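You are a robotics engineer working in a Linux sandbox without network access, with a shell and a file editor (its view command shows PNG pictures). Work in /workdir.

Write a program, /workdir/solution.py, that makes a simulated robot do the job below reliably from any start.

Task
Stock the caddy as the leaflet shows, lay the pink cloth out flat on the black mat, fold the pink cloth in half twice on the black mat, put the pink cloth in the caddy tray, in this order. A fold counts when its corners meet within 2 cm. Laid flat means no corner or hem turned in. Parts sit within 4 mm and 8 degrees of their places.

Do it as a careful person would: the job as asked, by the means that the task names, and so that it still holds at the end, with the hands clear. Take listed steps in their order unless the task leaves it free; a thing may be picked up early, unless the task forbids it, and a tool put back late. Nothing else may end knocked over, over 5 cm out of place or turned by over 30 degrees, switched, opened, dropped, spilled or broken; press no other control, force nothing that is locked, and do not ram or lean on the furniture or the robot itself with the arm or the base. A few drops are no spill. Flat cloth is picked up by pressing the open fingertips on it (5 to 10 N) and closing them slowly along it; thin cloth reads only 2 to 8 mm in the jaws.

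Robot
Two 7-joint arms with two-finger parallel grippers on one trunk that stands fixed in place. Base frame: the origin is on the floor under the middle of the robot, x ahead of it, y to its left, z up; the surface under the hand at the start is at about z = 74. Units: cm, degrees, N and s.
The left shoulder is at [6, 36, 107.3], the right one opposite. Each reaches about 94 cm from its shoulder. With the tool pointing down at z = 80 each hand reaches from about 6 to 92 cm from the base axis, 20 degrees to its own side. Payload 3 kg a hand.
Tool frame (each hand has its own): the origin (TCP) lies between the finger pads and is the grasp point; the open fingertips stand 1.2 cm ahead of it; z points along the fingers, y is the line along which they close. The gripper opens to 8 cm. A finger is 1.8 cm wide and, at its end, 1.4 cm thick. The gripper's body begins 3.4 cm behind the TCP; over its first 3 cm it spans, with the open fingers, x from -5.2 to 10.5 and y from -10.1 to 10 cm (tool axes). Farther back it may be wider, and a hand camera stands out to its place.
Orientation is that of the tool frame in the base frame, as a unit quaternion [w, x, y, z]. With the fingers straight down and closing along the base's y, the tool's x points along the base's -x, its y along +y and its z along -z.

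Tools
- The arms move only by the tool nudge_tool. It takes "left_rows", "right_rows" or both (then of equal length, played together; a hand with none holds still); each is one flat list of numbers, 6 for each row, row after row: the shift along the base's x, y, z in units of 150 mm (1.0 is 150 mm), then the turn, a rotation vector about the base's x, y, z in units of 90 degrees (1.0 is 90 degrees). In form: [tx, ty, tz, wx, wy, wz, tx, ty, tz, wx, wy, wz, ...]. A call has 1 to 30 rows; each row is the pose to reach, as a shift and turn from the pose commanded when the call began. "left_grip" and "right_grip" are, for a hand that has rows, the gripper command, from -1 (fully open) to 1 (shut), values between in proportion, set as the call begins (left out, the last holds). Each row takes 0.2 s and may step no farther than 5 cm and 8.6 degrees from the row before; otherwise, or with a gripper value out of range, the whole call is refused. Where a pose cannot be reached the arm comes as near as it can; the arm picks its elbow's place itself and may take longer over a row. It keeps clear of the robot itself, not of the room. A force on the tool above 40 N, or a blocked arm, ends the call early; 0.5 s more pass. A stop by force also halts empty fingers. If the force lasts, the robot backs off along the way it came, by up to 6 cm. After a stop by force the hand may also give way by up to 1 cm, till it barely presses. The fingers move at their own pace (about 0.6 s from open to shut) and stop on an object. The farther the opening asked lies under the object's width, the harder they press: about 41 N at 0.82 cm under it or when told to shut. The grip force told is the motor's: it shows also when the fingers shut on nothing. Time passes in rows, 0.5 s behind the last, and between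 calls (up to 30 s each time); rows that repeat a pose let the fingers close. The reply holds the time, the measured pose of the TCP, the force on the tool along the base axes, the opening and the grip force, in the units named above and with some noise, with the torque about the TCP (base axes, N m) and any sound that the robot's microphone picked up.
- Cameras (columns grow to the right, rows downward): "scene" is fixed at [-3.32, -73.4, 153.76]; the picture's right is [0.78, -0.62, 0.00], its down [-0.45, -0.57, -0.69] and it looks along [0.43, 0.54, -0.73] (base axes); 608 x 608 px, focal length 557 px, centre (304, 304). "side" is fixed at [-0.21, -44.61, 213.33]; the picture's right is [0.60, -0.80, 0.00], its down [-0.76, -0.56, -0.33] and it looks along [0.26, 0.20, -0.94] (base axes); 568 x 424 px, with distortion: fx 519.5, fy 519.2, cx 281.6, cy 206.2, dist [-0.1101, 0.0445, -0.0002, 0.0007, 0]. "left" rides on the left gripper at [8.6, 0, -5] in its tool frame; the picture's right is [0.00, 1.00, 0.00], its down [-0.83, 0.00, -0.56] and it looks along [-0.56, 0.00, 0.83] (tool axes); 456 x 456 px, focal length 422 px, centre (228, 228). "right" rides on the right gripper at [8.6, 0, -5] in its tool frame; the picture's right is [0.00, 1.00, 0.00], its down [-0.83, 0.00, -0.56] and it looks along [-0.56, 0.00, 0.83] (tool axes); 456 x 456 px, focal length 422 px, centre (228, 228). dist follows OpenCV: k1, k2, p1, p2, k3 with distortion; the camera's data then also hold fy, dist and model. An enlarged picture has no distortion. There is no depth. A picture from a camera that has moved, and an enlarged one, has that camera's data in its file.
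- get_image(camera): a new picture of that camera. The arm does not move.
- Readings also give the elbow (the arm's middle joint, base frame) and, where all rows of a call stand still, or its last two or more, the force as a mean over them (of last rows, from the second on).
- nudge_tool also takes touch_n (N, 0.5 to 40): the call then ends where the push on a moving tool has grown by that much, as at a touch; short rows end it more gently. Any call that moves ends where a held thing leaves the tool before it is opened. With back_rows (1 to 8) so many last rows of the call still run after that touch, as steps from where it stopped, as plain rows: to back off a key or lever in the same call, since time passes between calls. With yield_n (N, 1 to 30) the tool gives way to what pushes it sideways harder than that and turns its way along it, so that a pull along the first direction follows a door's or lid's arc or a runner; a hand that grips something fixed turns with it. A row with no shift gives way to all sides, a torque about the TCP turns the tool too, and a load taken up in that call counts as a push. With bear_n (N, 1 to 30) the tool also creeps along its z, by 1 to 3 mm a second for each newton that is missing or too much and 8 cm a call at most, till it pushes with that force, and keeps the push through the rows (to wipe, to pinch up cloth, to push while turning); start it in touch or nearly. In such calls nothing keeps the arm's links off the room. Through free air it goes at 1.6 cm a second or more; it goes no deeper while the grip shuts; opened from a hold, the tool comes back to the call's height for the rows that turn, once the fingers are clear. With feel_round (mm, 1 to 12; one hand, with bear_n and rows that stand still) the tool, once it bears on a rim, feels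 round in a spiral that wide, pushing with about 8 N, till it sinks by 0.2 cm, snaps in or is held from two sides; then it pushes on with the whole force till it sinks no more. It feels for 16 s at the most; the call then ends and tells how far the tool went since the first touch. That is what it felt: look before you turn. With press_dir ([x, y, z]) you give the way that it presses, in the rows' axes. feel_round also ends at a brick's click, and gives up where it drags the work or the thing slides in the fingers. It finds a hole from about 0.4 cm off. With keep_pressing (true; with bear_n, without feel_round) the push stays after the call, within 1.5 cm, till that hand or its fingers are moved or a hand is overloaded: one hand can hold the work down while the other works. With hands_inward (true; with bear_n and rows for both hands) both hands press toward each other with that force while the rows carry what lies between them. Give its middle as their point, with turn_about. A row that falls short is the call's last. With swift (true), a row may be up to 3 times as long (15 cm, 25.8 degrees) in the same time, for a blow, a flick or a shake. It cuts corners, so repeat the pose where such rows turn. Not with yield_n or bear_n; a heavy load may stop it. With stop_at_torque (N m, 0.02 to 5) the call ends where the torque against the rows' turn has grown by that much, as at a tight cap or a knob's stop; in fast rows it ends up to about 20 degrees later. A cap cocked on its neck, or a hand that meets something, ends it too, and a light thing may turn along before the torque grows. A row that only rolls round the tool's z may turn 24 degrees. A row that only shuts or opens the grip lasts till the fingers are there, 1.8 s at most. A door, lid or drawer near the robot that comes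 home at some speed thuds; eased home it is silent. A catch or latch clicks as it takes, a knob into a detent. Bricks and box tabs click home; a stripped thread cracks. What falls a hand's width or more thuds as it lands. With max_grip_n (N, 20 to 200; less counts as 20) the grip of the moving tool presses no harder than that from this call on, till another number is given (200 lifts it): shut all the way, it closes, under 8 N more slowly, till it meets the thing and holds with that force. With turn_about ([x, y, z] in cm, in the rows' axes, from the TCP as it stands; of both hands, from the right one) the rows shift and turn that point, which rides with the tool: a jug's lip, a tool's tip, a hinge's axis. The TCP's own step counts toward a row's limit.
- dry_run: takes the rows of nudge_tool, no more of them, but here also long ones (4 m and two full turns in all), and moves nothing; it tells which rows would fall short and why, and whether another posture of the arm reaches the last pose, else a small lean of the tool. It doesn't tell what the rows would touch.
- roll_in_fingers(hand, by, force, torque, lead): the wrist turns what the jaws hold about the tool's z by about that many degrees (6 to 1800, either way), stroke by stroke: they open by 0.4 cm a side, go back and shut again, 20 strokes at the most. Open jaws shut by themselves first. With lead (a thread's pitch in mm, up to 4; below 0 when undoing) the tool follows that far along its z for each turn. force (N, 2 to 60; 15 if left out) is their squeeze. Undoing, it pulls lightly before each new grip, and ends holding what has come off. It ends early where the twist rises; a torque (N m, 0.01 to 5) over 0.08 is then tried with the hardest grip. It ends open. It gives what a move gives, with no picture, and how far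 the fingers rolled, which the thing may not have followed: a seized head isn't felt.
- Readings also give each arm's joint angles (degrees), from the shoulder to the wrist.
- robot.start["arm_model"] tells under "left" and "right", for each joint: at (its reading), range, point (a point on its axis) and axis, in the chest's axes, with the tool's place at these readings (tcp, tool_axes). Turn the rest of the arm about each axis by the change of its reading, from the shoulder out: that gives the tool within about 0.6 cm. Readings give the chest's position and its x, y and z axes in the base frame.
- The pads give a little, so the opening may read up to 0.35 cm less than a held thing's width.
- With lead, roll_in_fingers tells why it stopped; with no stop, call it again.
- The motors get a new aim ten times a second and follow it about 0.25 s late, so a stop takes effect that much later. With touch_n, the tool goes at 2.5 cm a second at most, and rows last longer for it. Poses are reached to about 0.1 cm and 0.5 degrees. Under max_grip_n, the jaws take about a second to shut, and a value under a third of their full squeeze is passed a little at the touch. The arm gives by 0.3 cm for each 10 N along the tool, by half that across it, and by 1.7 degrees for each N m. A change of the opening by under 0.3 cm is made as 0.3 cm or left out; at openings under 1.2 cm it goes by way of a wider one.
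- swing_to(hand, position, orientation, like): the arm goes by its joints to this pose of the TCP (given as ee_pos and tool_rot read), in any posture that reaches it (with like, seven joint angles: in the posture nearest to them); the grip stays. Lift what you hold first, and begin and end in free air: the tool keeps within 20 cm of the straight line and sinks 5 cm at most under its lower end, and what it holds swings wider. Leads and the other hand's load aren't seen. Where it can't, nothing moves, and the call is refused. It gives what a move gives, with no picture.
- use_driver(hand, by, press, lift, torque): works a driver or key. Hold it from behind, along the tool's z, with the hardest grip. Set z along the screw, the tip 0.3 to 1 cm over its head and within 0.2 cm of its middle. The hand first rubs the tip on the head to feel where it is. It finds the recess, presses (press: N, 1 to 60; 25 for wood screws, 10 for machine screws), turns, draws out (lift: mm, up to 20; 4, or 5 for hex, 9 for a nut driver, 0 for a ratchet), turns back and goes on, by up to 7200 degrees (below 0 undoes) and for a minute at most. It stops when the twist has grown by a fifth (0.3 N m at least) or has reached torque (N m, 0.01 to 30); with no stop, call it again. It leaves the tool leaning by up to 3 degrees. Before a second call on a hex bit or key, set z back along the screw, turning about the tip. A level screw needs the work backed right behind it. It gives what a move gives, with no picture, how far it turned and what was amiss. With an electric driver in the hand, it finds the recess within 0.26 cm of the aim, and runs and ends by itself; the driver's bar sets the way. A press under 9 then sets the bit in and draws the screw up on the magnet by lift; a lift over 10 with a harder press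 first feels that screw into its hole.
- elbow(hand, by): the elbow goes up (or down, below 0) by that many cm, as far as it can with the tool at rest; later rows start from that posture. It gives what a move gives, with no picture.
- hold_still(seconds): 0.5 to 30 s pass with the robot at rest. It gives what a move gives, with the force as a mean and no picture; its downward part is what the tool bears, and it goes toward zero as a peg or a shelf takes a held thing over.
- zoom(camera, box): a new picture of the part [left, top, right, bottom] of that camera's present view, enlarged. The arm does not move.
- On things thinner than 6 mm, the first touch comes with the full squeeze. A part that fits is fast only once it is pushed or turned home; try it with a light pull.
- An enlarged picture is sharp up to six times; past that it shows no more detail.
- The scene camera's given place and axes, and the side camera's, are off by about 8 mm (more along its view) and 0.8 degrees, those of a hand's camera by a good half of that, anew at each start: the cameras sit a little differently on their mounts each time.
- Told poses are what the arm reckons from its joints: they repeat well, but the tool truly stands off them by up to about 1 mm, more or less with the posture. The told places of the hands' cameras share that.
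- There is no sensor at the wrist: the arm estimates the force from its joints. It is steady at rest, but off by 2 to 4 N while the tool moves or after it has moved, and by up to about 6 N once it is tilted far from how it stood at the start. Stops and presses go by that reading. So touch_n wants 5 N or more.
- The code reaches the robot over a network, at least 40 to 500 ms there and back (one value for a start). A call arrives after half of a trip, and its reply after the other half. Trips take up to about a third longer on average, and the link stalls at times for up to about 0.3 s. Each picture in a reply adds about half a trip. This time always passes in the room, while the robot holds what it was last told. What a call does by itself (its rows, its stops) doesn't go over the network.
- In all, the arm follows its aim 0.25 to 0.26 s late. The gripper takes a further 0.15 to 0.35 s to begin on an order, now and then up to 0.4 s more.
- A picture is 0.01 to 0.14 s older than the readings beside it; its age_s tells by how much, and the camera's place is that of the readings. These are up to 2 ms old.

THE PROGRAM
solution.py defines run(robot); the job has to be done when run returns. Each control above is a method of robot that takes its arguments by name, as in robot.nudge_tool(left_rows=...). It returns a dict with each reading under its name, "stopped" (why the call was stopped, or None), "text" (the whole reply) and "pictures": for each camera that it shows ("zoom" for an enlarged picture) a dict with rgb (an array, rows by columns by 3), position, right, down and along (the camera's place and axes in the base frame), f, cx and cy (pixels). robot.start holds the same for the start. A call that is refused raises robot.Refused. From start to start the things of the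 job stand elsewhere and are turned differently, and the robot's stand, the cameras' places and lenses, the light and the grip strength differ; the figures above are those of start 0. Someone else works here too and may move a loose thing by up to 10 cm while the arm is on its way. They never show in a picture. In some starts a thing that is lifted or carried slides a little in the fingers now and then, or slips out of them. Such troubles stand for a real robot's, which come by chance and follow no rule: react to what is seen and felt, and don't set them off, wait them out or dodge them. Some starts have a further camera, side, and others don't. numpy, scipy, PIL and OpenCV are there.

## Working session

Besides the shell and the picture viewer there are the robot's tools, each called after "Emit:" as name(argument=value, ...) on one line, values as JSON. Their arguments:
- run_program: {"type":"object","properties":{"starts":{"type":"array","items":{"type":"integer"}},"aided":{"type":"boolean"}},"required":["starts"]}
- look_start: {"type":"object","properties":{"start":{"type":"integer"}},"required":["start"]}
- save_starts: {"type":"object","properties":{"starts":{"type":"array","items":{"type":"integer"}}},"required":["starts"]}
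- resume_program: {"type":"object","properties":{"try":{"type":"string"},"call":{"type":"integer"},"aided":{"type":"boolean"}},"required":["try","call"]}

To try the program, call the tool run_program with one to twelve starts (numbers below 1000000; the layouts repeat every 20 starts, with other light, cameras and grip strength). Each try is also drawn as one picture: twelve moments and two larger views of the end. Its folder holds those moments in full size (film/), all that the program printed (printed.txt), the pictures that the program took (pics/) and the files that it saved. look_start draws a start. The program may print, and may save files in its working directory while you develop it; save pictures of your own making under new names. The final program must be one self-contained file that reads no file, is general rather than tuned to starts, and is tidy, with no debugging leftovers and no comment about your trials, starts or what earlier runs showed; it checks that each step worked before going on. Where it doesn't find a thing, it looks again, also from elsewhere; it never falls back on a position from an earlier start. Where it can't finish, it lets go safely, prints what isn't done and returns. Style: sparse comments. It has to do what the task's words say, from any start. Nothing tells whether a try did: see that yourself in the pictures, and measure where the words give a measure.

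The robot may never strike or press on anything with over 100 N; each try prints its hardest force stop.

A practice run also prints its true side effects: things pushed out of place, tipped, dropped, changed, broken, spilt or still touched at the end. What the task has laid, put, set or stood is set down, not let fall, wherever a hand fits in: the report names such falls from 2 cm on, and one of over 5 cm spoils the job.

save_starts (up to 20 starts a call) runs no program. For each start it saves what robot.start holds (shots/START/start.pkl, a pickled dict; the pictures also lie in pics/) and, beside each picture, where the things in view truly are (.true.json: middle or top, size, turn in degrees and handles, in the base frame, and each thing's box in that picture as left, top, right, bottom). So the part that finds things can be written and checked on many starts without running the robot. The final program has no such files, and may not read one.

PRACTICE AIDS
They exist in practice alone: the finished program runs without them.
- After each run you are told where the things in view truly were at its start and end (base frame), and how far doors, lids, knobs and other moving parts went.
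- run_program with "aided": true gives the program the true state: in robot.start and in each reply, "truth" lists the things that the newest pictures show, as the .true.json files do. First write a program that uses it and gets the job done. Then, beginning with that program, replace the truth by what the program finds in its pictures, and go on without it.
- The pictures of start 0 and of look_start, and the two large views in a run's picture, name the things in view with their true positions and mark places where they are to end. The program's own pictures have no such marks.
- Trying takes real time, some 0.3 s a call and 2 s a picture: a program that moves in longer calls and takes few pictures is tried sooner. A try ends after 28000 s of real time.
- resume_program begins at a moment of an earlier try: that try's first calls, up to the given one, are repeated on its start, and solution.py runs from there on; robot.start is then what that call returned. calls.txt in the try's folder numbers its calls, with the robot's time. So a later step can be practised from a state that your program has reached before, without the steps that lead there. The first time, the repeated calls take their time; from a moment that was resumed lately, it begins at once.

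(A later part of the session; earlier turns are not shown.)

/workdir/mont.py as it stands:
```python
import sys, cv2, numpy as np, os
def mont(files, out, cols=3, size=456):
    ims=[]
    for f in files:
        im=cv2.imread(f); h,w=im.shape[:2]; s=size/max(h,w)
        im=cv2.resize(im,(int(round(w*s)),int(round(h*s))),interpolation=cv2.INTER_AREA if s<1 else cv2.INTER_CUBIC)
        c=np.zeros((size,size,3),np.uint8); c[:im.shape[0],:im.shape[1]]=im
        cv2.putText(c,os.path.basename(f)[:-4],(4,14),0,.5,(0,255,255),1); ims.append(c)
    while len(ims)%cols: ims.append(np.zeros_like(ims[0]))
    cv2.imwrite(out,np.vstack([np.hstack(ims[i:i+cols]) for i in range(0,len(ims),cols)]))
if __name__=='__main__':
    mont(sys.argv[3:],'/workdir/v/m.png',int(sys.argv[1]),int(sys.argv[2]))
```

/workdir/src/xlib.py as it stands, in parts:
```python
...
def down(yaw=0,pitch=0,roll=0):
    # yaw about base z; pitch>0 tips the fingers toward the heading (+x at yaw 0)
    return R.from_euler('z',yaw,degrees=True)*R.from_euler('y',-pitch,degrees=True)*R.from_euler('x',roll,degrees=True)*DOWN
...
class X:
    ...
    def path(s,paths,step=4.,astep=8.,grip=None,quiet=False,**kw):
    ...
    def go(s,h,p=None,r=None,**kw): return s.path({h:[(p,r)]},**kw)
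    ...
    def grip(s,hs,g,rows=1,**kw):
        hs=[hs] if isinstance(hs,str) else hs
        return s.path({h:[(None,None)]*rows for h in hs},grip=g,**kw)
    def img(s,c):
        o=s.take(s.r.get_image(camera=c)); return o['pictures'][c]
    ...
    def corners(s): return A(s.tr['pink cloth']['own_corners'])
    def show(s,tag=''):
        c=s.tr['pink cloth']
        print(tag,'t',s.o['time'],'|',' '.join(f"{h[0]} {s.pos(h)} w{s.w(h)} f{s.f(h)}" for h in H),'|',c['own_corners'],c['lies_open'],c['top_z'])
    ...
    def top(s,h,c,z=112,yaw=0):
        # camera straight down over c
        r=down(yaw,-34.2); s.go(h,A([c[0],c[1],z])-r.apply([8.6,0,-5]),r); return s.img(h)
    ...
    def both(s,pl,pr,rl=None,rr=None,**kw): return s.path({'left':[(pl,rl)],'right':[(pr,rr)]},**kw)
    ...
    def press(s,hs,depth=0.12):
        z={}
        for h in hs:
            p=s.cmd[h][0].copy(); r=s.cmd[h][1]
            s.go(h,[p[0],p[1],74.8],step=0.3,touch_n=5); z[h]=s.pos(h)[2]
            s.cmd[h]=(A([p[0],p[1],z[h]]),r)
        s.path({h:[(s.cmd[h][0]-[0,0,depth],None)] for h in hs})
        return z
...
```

View /workdir/v/m.png

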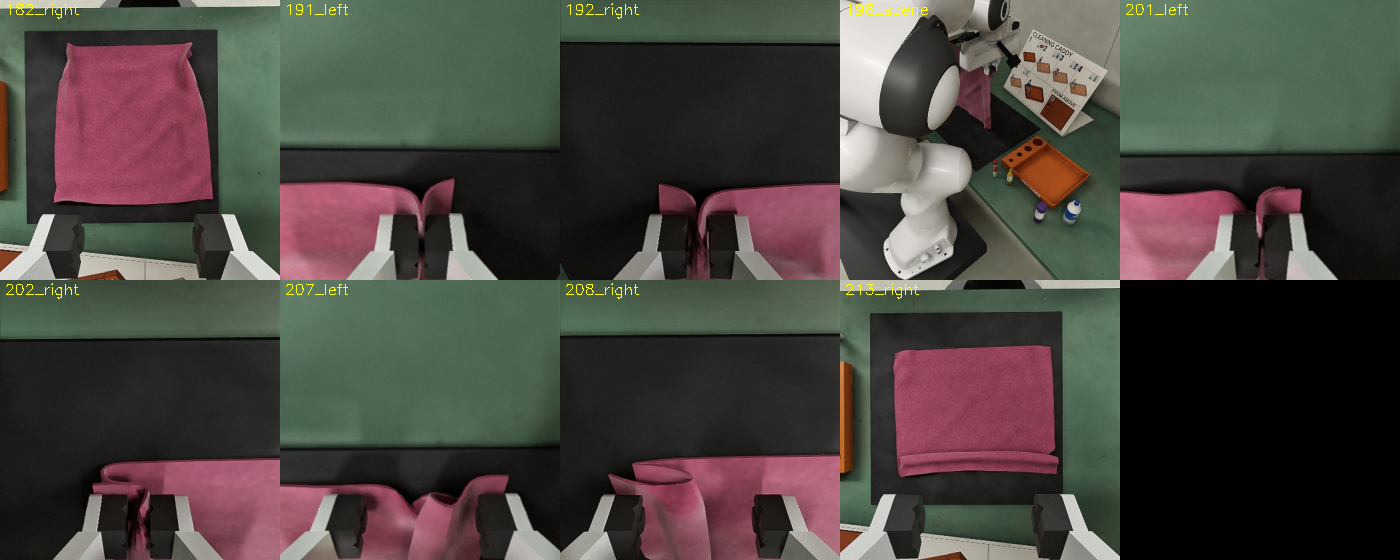

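```bash
cd /workdir && ls && cat src/xlib.py && cat src/e.py && cat mk.sh last.sh
```

```text
last.sh
mk.sh
mont.py
pics
runs
shots
solution.py
src
start0
v
import numpy as np, time, pickle
from scipy.spatial.transform import Rotation as R, Slerp
np.set_printoptions(precision=2,suppress=True,linewidth=200)
A=np.array
def rot(q): return R.from_quat([q[1],q[2],q[3],q[0]])
DOWN=rot([0,0,1,0])
def down(yaw=0,pitch=0,roll=0):
    # yaw about base z; pitch>0 tips the fingers toward the heading (+x at yaw 0)
    return R.from_euler('z',yaw,degrees=True)*R.from_euler('y',-pitch,degrees=True)*R.from_euler('x',roll,degrees=True)*DOWN
def unit(v): v=A(v,float); return v/np.linalg.norm(v)
def ang(v): return np.degrees(np.arctan2(v[1],v[0]))
def wrap(a,m=360): return (a+m/2)%m-m/2
H=('left','right')
class X:
    def __init__(s,robot):
        s.r=robot; s.o=robot.start; s.cmd={}; s.n=0
        if 'left_ee_pos' not in s.o: s.o=robot.hold_still(seconds=0.5)
        for h in H: s.sync(h)
        s.tr={t['name']:t for t in robot.start.get('truth',[])}
    def pos(s,h): return A(s.o[h+'_ee_pos'],float)
    def ori(s,h): return rot(s.o[h+'_tool_rot'])
    def w(s,h): return s.o[h+'_width']
    def f(s,h): return A(s.o[h+'_contact_force'])
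    def sync(s,h): s.cmd[h]=(s.pos(h),s.ori(h))
    def take(s,o):
        if 'left_ee_pos' in o: s.o=o
        for t in o.get('truth',[]): s.tr[t['name']]=t
        return o
    def path(s,paths,step=4.,astep=8.,grip=None,quiet=False,**kw):
        n=len(next(iter(paths.values()))); pts={h:[] for h in paths}
        cur={h:s.cmd[h] for h in paths}
        for i in range(n):
            nxt={h:(cur[h][0] if paths[h][i][0] is None else A(paths[h][i][0],float),cur[h][1] if paths[h][i][1] is None else paths[h][i][1]) for h in paths}
            k=1
            for h in paths:
                k=max(k,int(np.ceil(np.linalg.norm(nxt[h][0]-cur[h][0])/step-1e-6)),int(np.ceil(np.degrees((nxt[h][1]*cur[h][1].inv()).magnitude())/astep-1e-6)))
            for h in paths:
                w=(nxt[h][1]*cur[h][1].inv()).as_rotvec()
                for j in range(1,k+1): pts[h].append((cur[h][0]+(nxt[h][0]-cur[h][0])*j/k,R.from_rotvec(w*j/k)*cur[h][1]))
            cur=nxt
        N=len(next(iter(pts.values()))); i=0
        while i<N:
            j=i+1
            while j<N and j-i<30 and all((pts[h][j][1]*s.cmd[h][1].inv()).magnitude()<2.9 for h in paths): j+=1
            a=dict(kw)
            for h in paths:
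                p0,r0=s.cmd[h]
                a[h+'_rows']=[float(x) for p,r in pts[h][i:j] for x in list((p-p0)/15)+list((r*r0.inv()).as_rotvec(degrees=True)/90)]
                if grip is not None and i==0:
                    g=grip[h] if isinstance(grip,dict) else grip
                    a[h+'_grip']=float(np.clip(1-g/4,-1,1))
            o=s.take(s.r.nudge_tool(**a))
            for h in paths:
                s.cmd[h]=pts[h][j-1]
                e=np.linalg.norm(s.pos(h)-s.cmd[h][0]); ea=np.degrees((s.ori(h)*s.cmd[h][1].inv()).magnitude())
                if o['stopped'] or 'bear_n' in kw or e>0.6 or ea>4:
                    if not o['stopped'] and 'bear_n' not in kw: print('  SHORT',h,round(e,2),round(ea,1),s.o[h+'_joint angles'],o['text'].split('time:')[0])
                    s.cmd[h]=(s.pos(h),s.cmd[h][1] if ea<3 else s.ori(h))
            if o['stopped']:
                if 'touch_n' not in kw: print('  STOP',o['stopped'])
                break
            i=j
        return o
    def go(s,h,p=None,r=None,**kw): return s.path({h:[(p,r)]},**kw)
    def by(s,h,d,r=None,**kw): return s.go(h,s.cmd[h][0]+A(d),r,**kw)
    def grip(s,hs,g,rows=1,**kw):
        hs=[hs] if isinstance(hs,str) else hs
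        return s.path({h:[(None,None)]*rows for h in hs},grip=g,**kw)
    def img(s,c):
        o=s.take(s.r.get_image(camera=c)); return o['pictures'][c]
    def wait(s,t=1): return s.take(s.r.hold_still(seconds=t))
    def corners(s): return A(s.tr['pink cloth']['own_corners'])
    def show(s,tag=''):
        c=s.tr['pink cloth']
        print(tag,'t',s.o['time'],'|',' '.join(f"{h[0]} {s.pos(h)} w{s.w(h)} f{s.f(h)}" for h in H),'|',c['own_corners'],c['lies_open'],c['top_z'])
    def pinch(s,h,p,r,opening=3.,force=7,slow=True,z0=77.):
        s.go(h,[p[0],p[1],max(z0+5,s.cmd[h][0][2])],r,grip=opening)
        s.go(h,[p[0],p[1],z0])
        s.go(h,[p[0],p[1],74.8],step=0.5,touch_n=5)
        s.grip(h,opening,rows=3,bear_n=force)
        print('   down',s.pos(h),s.f(h))
        if slow:
            for g in np.arange(opening-0.7,1.1,-0.7): s.grip(h,g,rows=1,bear_n=force)
        s.grip(h,0,rows=6,bear_n=force)
        print('   shut',s.pos(h),s.f(h),s.w(h))
    def top(s,h,c,z=112,yaw=0):
        # camera straight down over c
        r=down(yaw,-34.2); s.go(h,A([c[0],c[1],z])-r.apply([8.6,0,-5]),r); return s.img(h)
    def taut(s,c,z,d0,dmax,r=None,th=7):
        r=r or {h:down(0) for h in H}
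        d=d0
        while True:
            s.path({'left':[([c[0],c[1]+d/2,z],r['left'])],'right':[([c[0],c[1]-d/2,z],r['right'])]},step=2)
            t=s.f('right')[1]-s.f('left')[1]; print('  d',d,'T',round(t,1))
            if t>th or d>=dmax: return d
            d+=1
    def both(s,pl,pr,rl=None,rr=None,**kw): return s.path({'left':[(pl,rl)],'right':[(pr,rr)]},**kw)
    def pinch2(s,p,r,opening=5,force=7):
        s.path({h:[([p[h][0],p[h][1],max(84,s.cmd[h][0][2])],r[h]),([p[h][0],p[h][1],77],r[h])] for h in p},grip=opening)
        for h in p:
            s.go(h,[p[h][0],p[h][1],74.8],step=0.5,touch_n=5)
        s.grip(list(p),opening,rows=3,bear_n=force)
        s.grip(list(p),0,rows=6,bear_n=force)
        print('   shut',[(s.pos(h),s.f(h),s.w(h)) for h in p])
    def jt(s,tag=''):
        print(tag,s.o['time'],*[f"| {s.pos(h)} f{s.f(h)} w{s.w(h)} q{s.o[h+'_joint angles']} el{s.o[h+'_elbow']}" for h in H])
    def press(s,hs,depth=0.12):
        z={}
        for h in hs:
            p=s.cmd[h][0].copy(); r=s.cmd[h][1]
            s.go(h,[p[0],p[1],74.8],step=0.3,touch_n=5); z[h]=s.pos(h)[2]
            s.cmd[h]=(A([p[0],p[1],z[h]]),r)
        s.path({h:[(s.cmd[h][0]-[0,0,depth],None)] for h in hs})
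        return z
    def jaws(s,hs,g):
        for t in range(4):
            o=s.grip(hs,g,rows=2)
            if not o['stopped']: break
            s.path({h:[(s.cmd[h][0]-[0,0,0.08],None)] for h in hs})
    def pin(s,p,r,op=4.5,depth=0.12,tries=3):
        todo=list(p)
        s.path({h:[([p[h][0],p[h][1],max(82,s.cmd[h][0][2])],r[h]),([p[h][0],p[h][1],76.6],r[h])] for h in p},grip=op)
        for t in range(tries):
            z=s.press(todo,depth); s.jaws(todo,0)
            s.path({h:[(s.cmd[h][0]+[0,0,0.9],None)] for h in todo})
            print('   pin',t,z,[s.w(h) for h in todo])
            todo=[h for h in todo if s.w(h)<0.14]
            if not todo: return True
            s.grip(todo,op,rows=1)
        return False
def run(robot):
    x=X(robot)
    k=x.corners(); e=unit(k[1]-k[0]); e[2]=0; n=A([-e[1],e[0],0]); a=ang(e)-90
    op=4.5; s=1.0+op/2
    r={'left':down(-90),'right':down(90)}
    x.both([55,12,95],[55,-20,95],r['left'],r['right'])
    if not x.pin({'left':k[1]+n*s-e*1.4,'right':k[0]+n*s+e*1.4},{'left':down(a-90),'right':down(a+90)},op): return
    x.img('left');x.img('right');x.show()
    x.path({h:[(x.cmd[h][0]+[-3,0,8],None)] for h in H},step=2); x.show()
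    d=x.taut([42,-6],110,25,30,r=r,th=5)
    x.img('scene'); x.show()
    d-=0.7
    P=[(31,103),(40,93),(51,83),(58,80),(61,80),(57,76.3)]
    x.path({'left':[([a,-6+d/2,b],None) for a,b in P],'right':[([a,-6-d/2,b],None) for a,b in P]},step=2)
    x.img('left');x.img('right'); x.show()
    x.press(H,0.05); x.jaws(H,op); x.img('left');x.img('right'); x.show()
    x.path({h:[(x.cmd[h][0]+[0,0,15],None)] for h in H}); x.go('left',[40,35,105],down(0)); x.top('right',[50,-5],z=122); x.show()
#!/bin/bash
# usage: mk.sh file...   concatenates into solution.py
cat "$@" > /workdir/solution.py
#!/bin/bash
# montage of the last run's own pictures: last.sh cols size [pattern]
d=$(ls -d /workdir/runs/* | tail -1); cd $d/pics
python3 /workdir/mont.py $1 $2 $(ls *.png | grep -v '^000' | grep -E "${3:-.}")
```

View /workdir/start0/pics/000_scene.png

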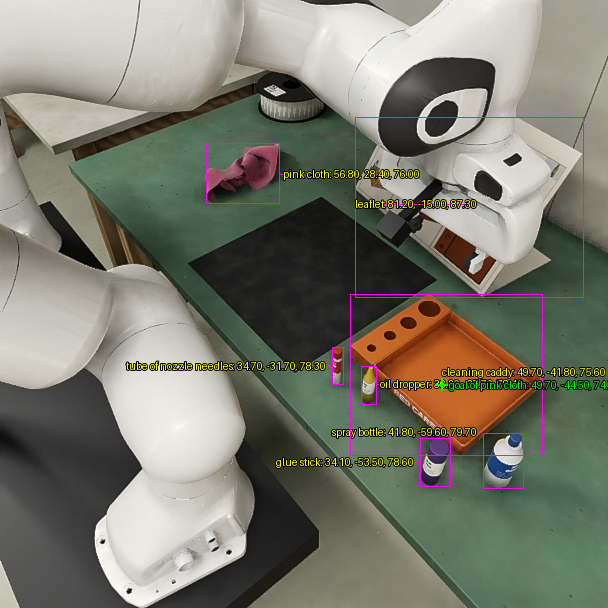

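```bash
cd /workdir && tail -32 runs/022_start0/calls.txt | cut -c1-200; cat runs/022_start0/printed.txt; cat mont.py
```

```text
140 269.1 s nudge_tool
141 271.5 s nudge_tool
142 271.8 s get_image
143 275.8 s nudge_tool
144 278.7 s nudge_tool
145 280.4 s nudge_tool
146 282.2 s nudge_tool
147 283.1 s nudge_tool
148 286.2 s nudge_tool
149 287.1 s nudge_tool
150 287.4 s get_image
151 287.7 s get_image
152 289.5 s nudge_tool
153 293.3 s nudge_tool
154 294.2 s nudge_tool
155 295.1 s nudge_tool
156 296.1 s nudge_tool
157 296.3 s get_image
158 303.1 s nudge_tool
159 304.0 s nudge_tool
160 304.2 s get_image
161 304.6 s get_image
162 306.1 s nudge_tool
163 307.3 s nudge_tool
164 308.2 s nudge_tool
165 311.1 s nudge_tool
166 311.3 s get_image
167 311.6 s get_image
168 313.3 s nudge_tool
169 316.4 s nudge_tool
170 319.7 s nudge_tool
171 319.9 s get_image
   pin 0 {'left': np.float64(75.72), 'right': np.float64(75.66)} [0.22, 0.85]
 t 287.1 | l [58.32  7.08 76.41] w0.22 f[-0.8 -0.9 -3. ] r [ 58.62 -19.11  76.4 ] w0.85 f[-0.2  2.  -2.5] | [[60.3, -20.5, 74.4], [59.6, 8.7, 74.4], [34.9, 5.3, 74.4], [35.5, -19.7, 75.0]] 0.86 76.9
 t 289.5 | l [55.36  7.07 84.43] w0.22 f[ 1.5 -0.9 -0.7] r [ 55.63 -19.08  84.41] w0.85 f[-0.8 -0.4  0.8] | [[56.9, -20.6, 81.9], [56.1, 8.7, 81.9], [34.4, 4.6, 74.4], [35.6, -19.7, 75.1]] 0.73 84.6
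  d 25 T 1.4
  d 26 T -0.5
  d 27 T 1.7
  d 28 T 13.6
 t 296.1 | l [ 41.98   7.73 110.  ] w0.22 f[ 1.6 -7.5 -3. ] r [ 41.89 -19.9  110.02] w0.85 f[ 1.3  6.1 -1.2] | [[42.6, -20.2, 106.8], [42.8, 9.2, 107.4], [42.1, 6.9, 84.0], [41.4, -20.8, 85.9]] 0.08 110.2
 t 304.0 | l [56.92  7.45 76.58] w0.22 f[-5.2 -3.5  8.7] r [ 56.95 -19.72  76.72] w0.85 f[-1.5 -0.4  9.7] | [[58.8, -20.8, 75.5], [58.4, 9.0, 75.1], [36.6, 7.4, 74.7], [38.1, -21.1, 75.1]] 0.75 77.0
 t 311.1 | l [56.95  7.49 75.82] w4.48 f[-1.2 -2.4 -1. ] r [ 56.93 -19.6   76.86] w4.48 f[ 0.  -1.6 -1.6] | [[60.9, -20.1, 74.5], [60.3, 8.8, 74.4], [36.9, 7.6, 74.8], [38.1, -21.1, 75.1]] 0.78 75.8
 t 319.7 | l [ 39.96  34.83 104.95] w4.48 f[ 0.6 -1.  -1.6] r [ 54.3   -4.97 112.94] w4.48 f[-2.   1.3 -3.5] | [[60.9, -20.1, 74.5], [60.3, 8.7, 74.5], [36.9, 7.6, 74.8], [38.1, -21.1, 75.1]] 0.78 75.9
import sys, cv2, numpy as np, os
def mont(files, out, cols=3, size=456):
    ims=[]
    for f in files:
        im=cv2.imread(f); h,w=im.shape[:2]; s=size/max(h,w)
        im=cv2.resize(im,(int(round(w*s)),int(round(h*s))),interpolation=cv2.INTER_AREA if s<1 else cv2.INTER_CUBIC)
        c=np.zeros((size,size,3),np.uint8); c[:im.shape[0],:im.shape[1]]=im
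        cv2.putText(c,os.path.basename(f)[:-4],(4,14),0,.5,(0,255,255),1); ims.append(c)
    while len(ims)%cols: ims.append(np.zeros_like(ims[0]))
    cv2.imwrite(out,np.vstack([np.hstack(ims[i:i+cols]) for i in range(0,len(ims),cols)]))
if __name__=='__main__':
    mont(sys.argv[3:],'/workdir/v/m.png',int(sys.argv[1]),int(sys.argv[2]))
```

```bash
cd /workdir && cat > src/e.py <<'EOF'
def run(robot):
    x=X(robot)
    x.top('right',[50,-5],z=122); x.show()
    k=x.corners()
    r={'left':down(-90),'right':down(90)}
    x.both([55,12,95],[55,-20,95],r['left'],r['right'])
    p={'left':k[1]+[-2.2,-1.6,0],'right':k[0]+[-2.2,1.6,0]}
    x.path({h:[([p[h][0],p[h][1],82],r[h]),([p[h][0],p[h][1],76.6],r[h])] for h in p},grip=0)
    print(x.press(H,0.05)); x.show()
    for i in range(4):
        x.path({h:[(x.cmd[h][0]+[1.5,0,0],None)] for h in H},step=0.5); x.img('left'); x.show()
    x.path({h:[(x.cmd[h][0]+[0,0,15],None)] for h in H}); x.go('left',[40,35,105],down(0)); x.top('right',[50,-5],z=122); x.show()
EOF
./mk.sh src/xlib.py src/e.py
```

```text
(no output)
```

Emit:
resume_program(try="022_start0", call=171, aided=true)

```text
start 0: the program ran to its end; ended at 346 s after 19 calls; force stops 0; side effects: none; picture: runs/023_start0/film.png
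truly, at the start (base frame, cm): spray bottle middle [41.8, -59.6, 79.7], turned 163.0 degrees; glue stick middle [34.1, -53.5, 78.6], turned 84.0 degrees; oil dropper middle [36.2, -37.7, 78.4], turned -85.0 degrees; tube of nozzle needles middle [34.7, -31.7, 78.3], turned -90.0 degrees; pink cloth middle [56.8, 28.4, 76.0], its own corners [[45.3, 24.0, 74.1], [56.9, 26.7, 74.1], [64.9, 39.3, 74.1], [56.2, 21.8, 74.1]], 25% lying open; black mat top [48.2, -8.0, 74.3], turned -90.0 degrees; caddy tray top [49.7, -44.5, 74.7], turned -90.0 degrees; leaflet middle [81.2, -15.0, 87.3], turned -97.0 degrees; cleaning caddy middle [49.7, -41.8, 75.6], turned -90.0 degrees
truly, at the end (base frame, cm): spray bottle middle [41.8, -59.6, 79.7], turned 163.0 degrees; glue stick middle [34.1, -53.5, 78.6], turned 84.0 degrees; oil dropper middle [36.2, -37.7, 78.4], turned -85.0 degrees; tube of nozzle needles middle [34.7, -31.7, 78.3], turned -90.0 degrees; pink cloth middle [50.7, -6.4, 74.6], its own corners [[62.8, -19.7, 74.4], [61.5, 8.0, 74.4], [36.9, 7.6, 74.8], [38.1, -21.1, 75.1]], 80% lying open; black mat top [48.2, -8.0, 74.3], turned -90.0 degrees; caddy tray top [49.7, -44.5, 74.7], turned -90.0 degrees; leaflet middle [81.7, -14.9, 87.3], turned -96.0 degrees
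 t 321.0 | l [ 39.94  34.84 104.93] w4.48 f[ 0.6 -1.  -1.6] r [ 54.3   -5.01 112.98] w4.48 f[-1.3  0.6 -1.6] | [[60.9, -20.1, 74.5], [60.3, 8.7, 74.5], [36.9, 7.6, 74.8], [38.1, -21.1, 75.1]] 0.78 75.9
{'left': np.float64(75.92), 'right': np.float64(75.85)}
 t 330.8 | l [58.13  7.03 75.92] w0.0 f[0.6 1.  0.8] r [ 58.73 -18.55  75.84] w0.0 f[1.  1.4 0.6] | [[61.1, -20.1, 74.5], [61.0, 8.3, 74.9], [36.9, 7.6, 74.7], [38.1, -21.1, 75.1]] 0.79 75.6
 t 332.2 | l [59.58  7.06 75.87] w0.0 f[-1.  -1.3 -0.2] r [ 60.15 -18.52  75.8 ] w0.0 f[-2.8 -0.9  1.4] | [[62.2, -20.1, 74.4], [61.9, 8.0, 74.7], [36.9, 7.6, 74.7], [38.1, -21.1, 75.1]] 0.8 75.7
 t 333.8 | l [61.13  7.07 75.83] w0.0 f[-0.3 -0.8 -0.1] r [ 61.64 -18.52  75.73] w0.0 f[-1.1  0.9 -0.6] | [[63.0, -19.9, 74.4], [61.8, 8.0, 74.5], [36.9, 7.6, 74.8], [38.1, -21.1, 75.1]] 0.81 76.2
 t 335.5 | l [62.64  7.   75.86] w0.0 f[-1.2 -1.7 -0.8] r [ 63.21 -18.61  75.74] w0.0 f[ 1.2 -1.8 -1.5] | [[62.9, -19.8, 74.4], [61.6, 8.0, 74.4], [36.9, 7.6, 74.8], [38.1, -21.1, 75.1]] 0.8 76.3
 t 337.1 | l [64.15  7.03 75.85] w0.0 f[ 0.6 -1.3 -1.1] r [ 64.71 -18.54  75.82] w0.0 f[-1.4  1.9 -0.6] | [[62.8, -19.7, 74.4], [61.5, 8.0, 74.4], [36.9, 7.6, 74.8], [38.1, -21.1, 75.1]] 0.8 76.3
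 t 345.2 | l [ 40.05  34.91 104.91] w0.0 f[ 0.5 -0.3  0.3] r [ 54.27  -5.   112.96] w0.0 f[-0.9  1.4 -0.5] | [[62.8, -19.7, 74.4], [61.5, 8.0, 74.4], [36.9, 7.6, 74.8], [38.1, -21.1, 75.1]] 0.8 76.3
```

```bash
cd /workdir && ./last.sh 3 456
```

```text
(no output)
```

View /workdir/v/m.png

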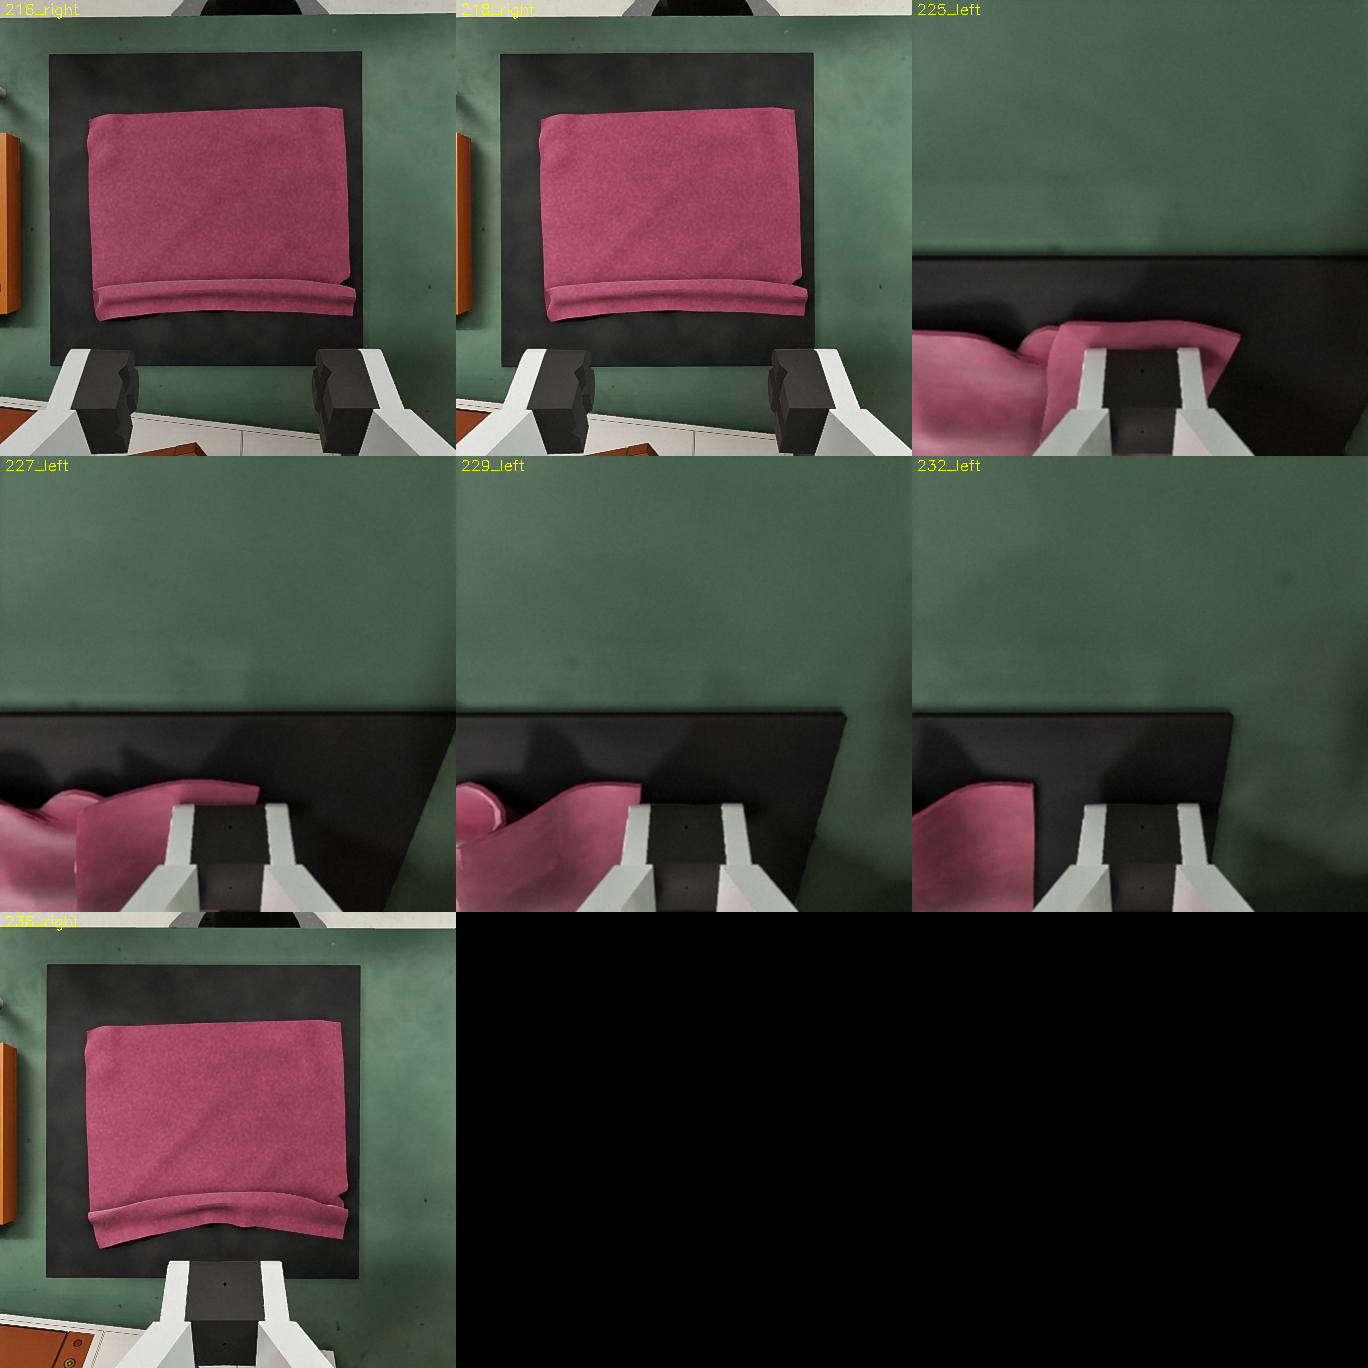

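```bash
cd /workdir && cat > v/lay.py <<'EOF'
import json,glob,numpy as np,pickle
for n in range(20):
    T={}
    for f in glob.glob(f'shots/{n}/pics/*.true.json')+glob.glob(f'shots/{n}/*.true.json'):
        d=json.load(open(f)); d=d if isinstance(d,list) else d.get('things',d)
        for t in d: T[t['name']]=t
    if n==0: print(json.dumps(T)[:2500])
    g=lambda k:(T[k].get('top') or T[k].get('middle'))[:2] if k in T else None
    m=np.array(g('black mat'))
    rel=lambda k:np.round(np.array(g(k))-m,1) if g(k) else None
    dl=lambda p:np.hypot(p[0]-6,p[1]-36); dr=lambda p:np.hypot(p[0]-6,p[1]+36)
    print(n,m,'leaf',rel('leaflet'),T.get('leaflet',{}).get('turn'),'cloth',rel('pink cloth'),'L far-left %.0f R far-right %.0f | L far-right %.0f R far-left %.0f | R near-left %.0f'%(dl(m+[13,13]),dr(m+[13,-13]),dl(m+[13,-13]),dr(m+[13,13]),dr(m+[-13,13])))
EOF
python3 v/lay.py
```

```text
{"spray bottle": {"name": "spray bottle", "centre": [41.8, -59.6, 79.7], "size": [3.8, 3.8, 11.5], "yaw": 163.0, "tilt": 0, "foot_top_z": [74.0, 85.5]}, "glue stick": {"name": "glue stick", "centre": [34.1, -53.5, 78.6], "size": [2.7, 2.7, 9.2], "yaw": 84.0, "tilt": 0, "foot_top_z": [74.0, 83.2]}, "oil dropper": {"name": "oil dropper", "centre": [36.2, -37.7, 78.4], "size": [1.9, 1.9, 8.8], "yaw": -85.0, "tilt": 0, "foot_top_z": [74.0, 82.8]}, "tube of nozzle needles": {"name": "tube of nozzle needles", "centre": [34.7, -31.7, 78.3], "size": [1.5, 1.5, 8.6], "yaw": -90.0, "tilt": 0, "foot_top_z": [74.0, 82.6]}, "pink cloth": {"name": "pink cloth", "centre": [56.8, 28.4, 76.0], "corners": [[64.9, 39.3, 74.1], [44.6, 24.8, 75.1], [45.3, 24.0, 74.1], [69.0, 31.0, 77.4]], "top_z": 79.5, "own_corners": [[45.3, 24.0, 74.1], [56.9, 26.7, 74.1], [64.9, 39.3, 74.1], [56.2, 21.8, 74.1]], "lies_open":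 0.25}, "black mat": {"name": "black mat", "top": [48.2, -8.0, 74.3], "size": [36.0, 36.0], "yaw": -90.0}, "caddy tray": {"name": "caddy tray", "top": [49.7, -44.5, 74.7], "size": [18.6, 18.6], "yaw": -90.0}, "leaflet": {"name": "leaflet", "centre": [81.2, -15.0, 87.3], "size": [42.0, 19.3, 26.5], "yaw": -97.0, "tilt": 0, "foot_top_z": [74.0, 100.5], "box": [0, 179, 302, 456]}, "cleaning caddy": {"name": "cleaning caddy", "centre": [49.7, -41.8, 75.6], "size": [25.0, 19.6, 3.3], "yaw": -90.0, "tilt": 0, "foot_top_z": [74.0, 77.3]}}Traceback (most recent call last):
  File "/workdir/v/lay.py", line 12, in <module>
    print(n,m,'leaf',rel('leaflet'),T.get('leaflet',{}).get('turn'),'cloth',rel('pink cloth'),'L far-left %.0f R far-right %.0f | L far-right %.0f R far-left %.0f | R near-left %.0f'%(dl(m+[13,13]),dr(m+[13,-13]),dl(m+[13,-13]),dr(m+[13,13]),dr(m+[-13,13])))
                     ~~~^^^^^^^^^^^
  File "/workdir/v/lay.py", line 10, in <lambda>
    rel=lambda k:np.round(np.array(g(k))-m,1) if g(k) else None
                                                 ~^^^
  File "/workdir/v/lay.py", line 8, in <lambda>
    g=lambda k:(T[k].get('top') or T[k].get('middle'))[:2] if k in T else None
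               ~~~~~~~~~~~~~~~~~~~~~~~~~~~~~~~~~~~~~~~^^^^
TypeError: 'NoneType' object is not subscriptable
```

```bash
cd /workdir && sed -i "s/T\[k\].get('middle')/T[k].get('centre')/; s/get('turn')/get('yaw')/; /if n==0/d" v/lay.py && python3 v/lay.py
```

```text
0 [48.2 -8. ] leaf [33. -7.] -97.0 cloth [ 8.6 36.4] L far-left 63 R far-right 57 | L far-right 79 R far-left 69 | R near-left 50
1 [58.2 -8. ] leaf None None cloth [ 1.2 27.9] L far-left 72 R far-right 67 | L far-right 87 R far-left 77 | R near-left 57
2 [63.2  7. ] leaf None None cloth [ 5.8 34.4] L far-left 72 R far-right 76 | L far-right 82 R far-left 90 | R near-left 71
3 [68.2 12. ] leaf None None cloth [-1.  29.3] L far-left 76 R far-right 83 | L far-right 84 R far-left 97 | R near-left 78
4 [63.2  7. ] leaf None None cloth [-3.7 34.2] L far-left 72 R far-right 76 | L far-right 82 R far-left 90 | R near-left 71
5 [53.2 17. ] leaf [33.9 -4.1] -94.0 cloth [ 2.5 27.9] L far-left 60 R far-right 72 | L far-right 68 R far-left 89 | R near-left 74
6 [ 58.2 -13. ] leaf None None cloth [ 6.5 26.4] L far-left 74 R far-right 66 | L far-right 90 R far-left 74 | R near-left 53
7 [48.2  2. ] leaf None None cloth [ 0.6 36.3] L far-left 59 R far-right 61 | L far-right 72 R far-left 75 | R near-left 59
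8 [58.2  7. ] leaf None None cloth [ 6.  26.8] L far-left 67 R far-right 72 | L far-right 78 R far-left 86 | R near-left 68
9 [53.2  7. ] leaf None None cloth [ 5.3 33.2] L far-left 62 R far-right 67 | L far-right 73 R far-left 82 | R near-left 66
10 [53.2  7. ] leaf [31.8 -4.7] -98.0 cloth [ 4.3 33.9] L far-left 62 R far-right 67 | L far-right 73 R far-left 82 | R near-left 66
11 [53.2 -3. ] leaf None None cloth [ 6.1 34.3] L far-left 66 R far-right 63 | L far-right 80 R far-left 76 | R near-left 57
12 [ 53.2 -23. ] leaf [34.6 -3.2] -78.0 cloth [ 7.7 32.3] L far-left 76 R far-right 60 | L far-right 94 R far-left 66 | R near-left 43
13 [ 53.2 -13. ] leaf None None cloth [ 2.5 27.3] L far-left 70 R far-right 61 | L far-right 86 R far-left 70 | R near-left 50
14 [63.2 -8. ] leaf None None cloth [ 5.8 26.8] L far-left 77 R far-right 72 | L far-right 90 R far-left 81 | R near-left 60
15 [ 58.2 -13. ] leaf [ 33.2 -20.6] -85.0 cloth [ 0.8 32. ] L far-left 74 R far-right 66 | L far-right 90 R far-left 74 | R near-left 53
16 [58.2  2. ] leaf None None cloth [ 0.6 34.7] L far-left 68 R far-right 70 | L far-right 80 R far-left 83 | R near-left 64
17 [58.2 -8. ] leaf None None cloth [ 4.6 35.9] L far-left 72 R far-right 67 | L far-right 87 R far-left 77 | R near-left 57
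18 [63.2 -3. ] leaf None None cloth [ 9.7 25.7] L far-left 75 R far-right 73 | L far-right 87 R far-left 84 | R near-left 64
19 [53.2  7. ] leaf [ 34.5 -19.5] -76.0 cloth [ 8.5 31.1] L far-left 62 R far-right 67 | L far-right 73 R far-left 82 | R near-left 66
```

```bash
cd /workdir && cat > src/e.py <<'EOF'
def run(robot):
    x=X(robot)
    d=27.3
    def P(L,**k): x.path({'left':[([a,-6+d/2,b],None) for a,b in L],'right':[([a,-6-d/2,b],None) for a,b in L]},**k)
    P([(31,103),(40,93),(51,83),(56,79.5),(59,79)],step=2); x.img('left'); x.show()
    P([(58,76.5)],step=1); x.img('left'); x.show()
    P([(59.5,76.1)],step=0.5); x.img('left'); x.show()
    x.grip(H,1.5,rows=1); x.img('left'); x.show()
    P([(60.5,76.1)],step=0.5,grip=3.5); x.img('left'); x.show()
    x.path({h:[(x.cmd[h][0]+[0,0,15],None)] for h in H}); x.go('left',[40,35,105],down(0)); x.top('right',[50,-5],z=122); x.show()
EOF
./mk.sh src/xlib.py src/e.py
```

```text
(no output)
```

Emit:
resume_program(try="022_start0", call=157, aided=true)

```text
start 0: the program ran to its end; ended at 324 s after 14 calls; force stops 0; side effects: none; picture: runs/024_start0/film.png
truly, at the start (base frame, cm): spray bottle middle [41.8, -59.6, 79.7], turned 163.0 degrees; glue stick middle [34.1, -53.5, 78.6], turned 84.0 degrees; oil dropper middle [36.2, -37.7, 78.4], turned -85.0 degrees; tube of nozzle needles middle [34.7, -31.7, 78.3], turned -90.0 degrees; pink cloth middle [56.8, 28.4, 76.0], its own corners [[45.3, 24.0, 74.1], [56.9, 26.7, 74.1], [64.9, 39.3, 74.1], [56.2, 21.8, 74.1]], 25% lying open; black mat top [48.2, -8.0, 74.3], turned -90.0 degrees; caddy tray top [49.7, -44.5, 74.7], turned -90.0 degrees; leaflet middle [81.2, -15.0, 87.3], turned -97.0 degrees; cleaning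 caddy middle [49.7, -41.8, 75.6], turned -90.0 degrees
truly, at the end (base frame, cm): spray bottle middle [41.8, -59.6, 79.7], turned 163.0 degrees; glue stick middle [34.1, -53.5, 78.6], turned 84.0 degrees; oil dropper middle [36.2, -37.7, 78.4], turned -85.0 degrees; tube of nozzle needles middle [34.7, -31.7, 78.3], turned -90.0 degrees; pink cloth middle [49.4, -6.1, 74.6], its own corners [[62.1, -19.8, 74.4], [58.5, 9.1, 74.4], [34.6, 7.5, 74.7], [36.6, -20.7, 75.2]], 89% lying open; black mat top [48.2, -8.0, 74.3], turned -90.0 degrees; caddy tray top [49.7, -44.5, 74.7], turned -90.0 degrees; leaflet middle [81.2, -15.0, 87.3], turned -97.0 degrees
 t 302.8 | l [58.97  7.79 79.01] w0.22 f[ 0.6 -5.5  0.4] r [ 59.   -19.64  79.03] w0.85 f[-0.6  2.2  1.3] | [[60.0, -20.2, 75.9], [59.7, 9.3, 76.4], [34.6, 7.5, 74.7], [36.4, -20.6, 75.2]] 0.85 79.2
 t 304.4 | l [58.12  7.77 76.76] w0.22 f[ 1.9 -4.4  4.9] r [ 58.06 -19.68  76.48] w0.85 f[1.3 1.2 0.8] | [[59.7, -20.3, 74.4], [59.1, 9.2, 74.4], [34.6, 7.5, 74.7], [36.4, -20.6, 75.2]] 0.82 76.9
 t 306.3 | l [59.59  7.71 76.25] w0.22 f[ 0.5 -5.7 -0.1] r [ 59.51 -19.69  76.04] w0.85 f[0.8 4.1 0.8] | [[61.1, -20.3, 74.4], [58.5, 9.1, 74.4], [34.6, 7.5, 74.7], [36.4, -20.6, 75.2]] 0.86 76.6
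 t 312.4 | l [59.53  7.9  76.13] w1.55 f[ 0.5 -2.5 -1.4] r [ 59.54 -19.81  76.04] w1.44 f[0.  0.2 0.1] | [[61.6, -20.0, 74.4], [58.5, 9.1, 74.4], [34.6, 7.5, 74.7], [36.4, -20.6, 75.2]] 0.87 76.8
 t 314.3 | l [60.53  7.92 76.09] w3.55 f[-1.3 -2.9 -1.6] r [ 60.58 -19.83  76.01] w3.48 f[ 0.6  0.  -0.6] | [[62.1, -19.8, 74.4], [58.5, 9.1, 74.4], [34.6, 7.5, 74.7], [36.6, -20.7, 75.2]] 0.89 76.4
 t 323.4 | l [ 40.02  35.23 104.89] w3.55 f[-0.2 -0.3 -1.7] r [ 54.41  -5.15 112.94] w3.48 f[-1.1 -0.3 -0.7] | [[62.1, -19.8, 74.4], [58.5, 9.1, 74.4], [34.6, 7.5, 74.7], [36.6, -20.7, 75.2]] 0.89 76.6
```

```bash
cd /workdir && ./last.sh 3 380 '_(left|right)'; ls runs/024_start0/pics
```

```text
200_scene.json
200_scene.png
202_left.json
202_left.png
204_left.json
204_left.png
206_left.json
206_left.png
209_left.json
209_left.png
211_left.json
211_left.png
215_right.json
215_right.png
```

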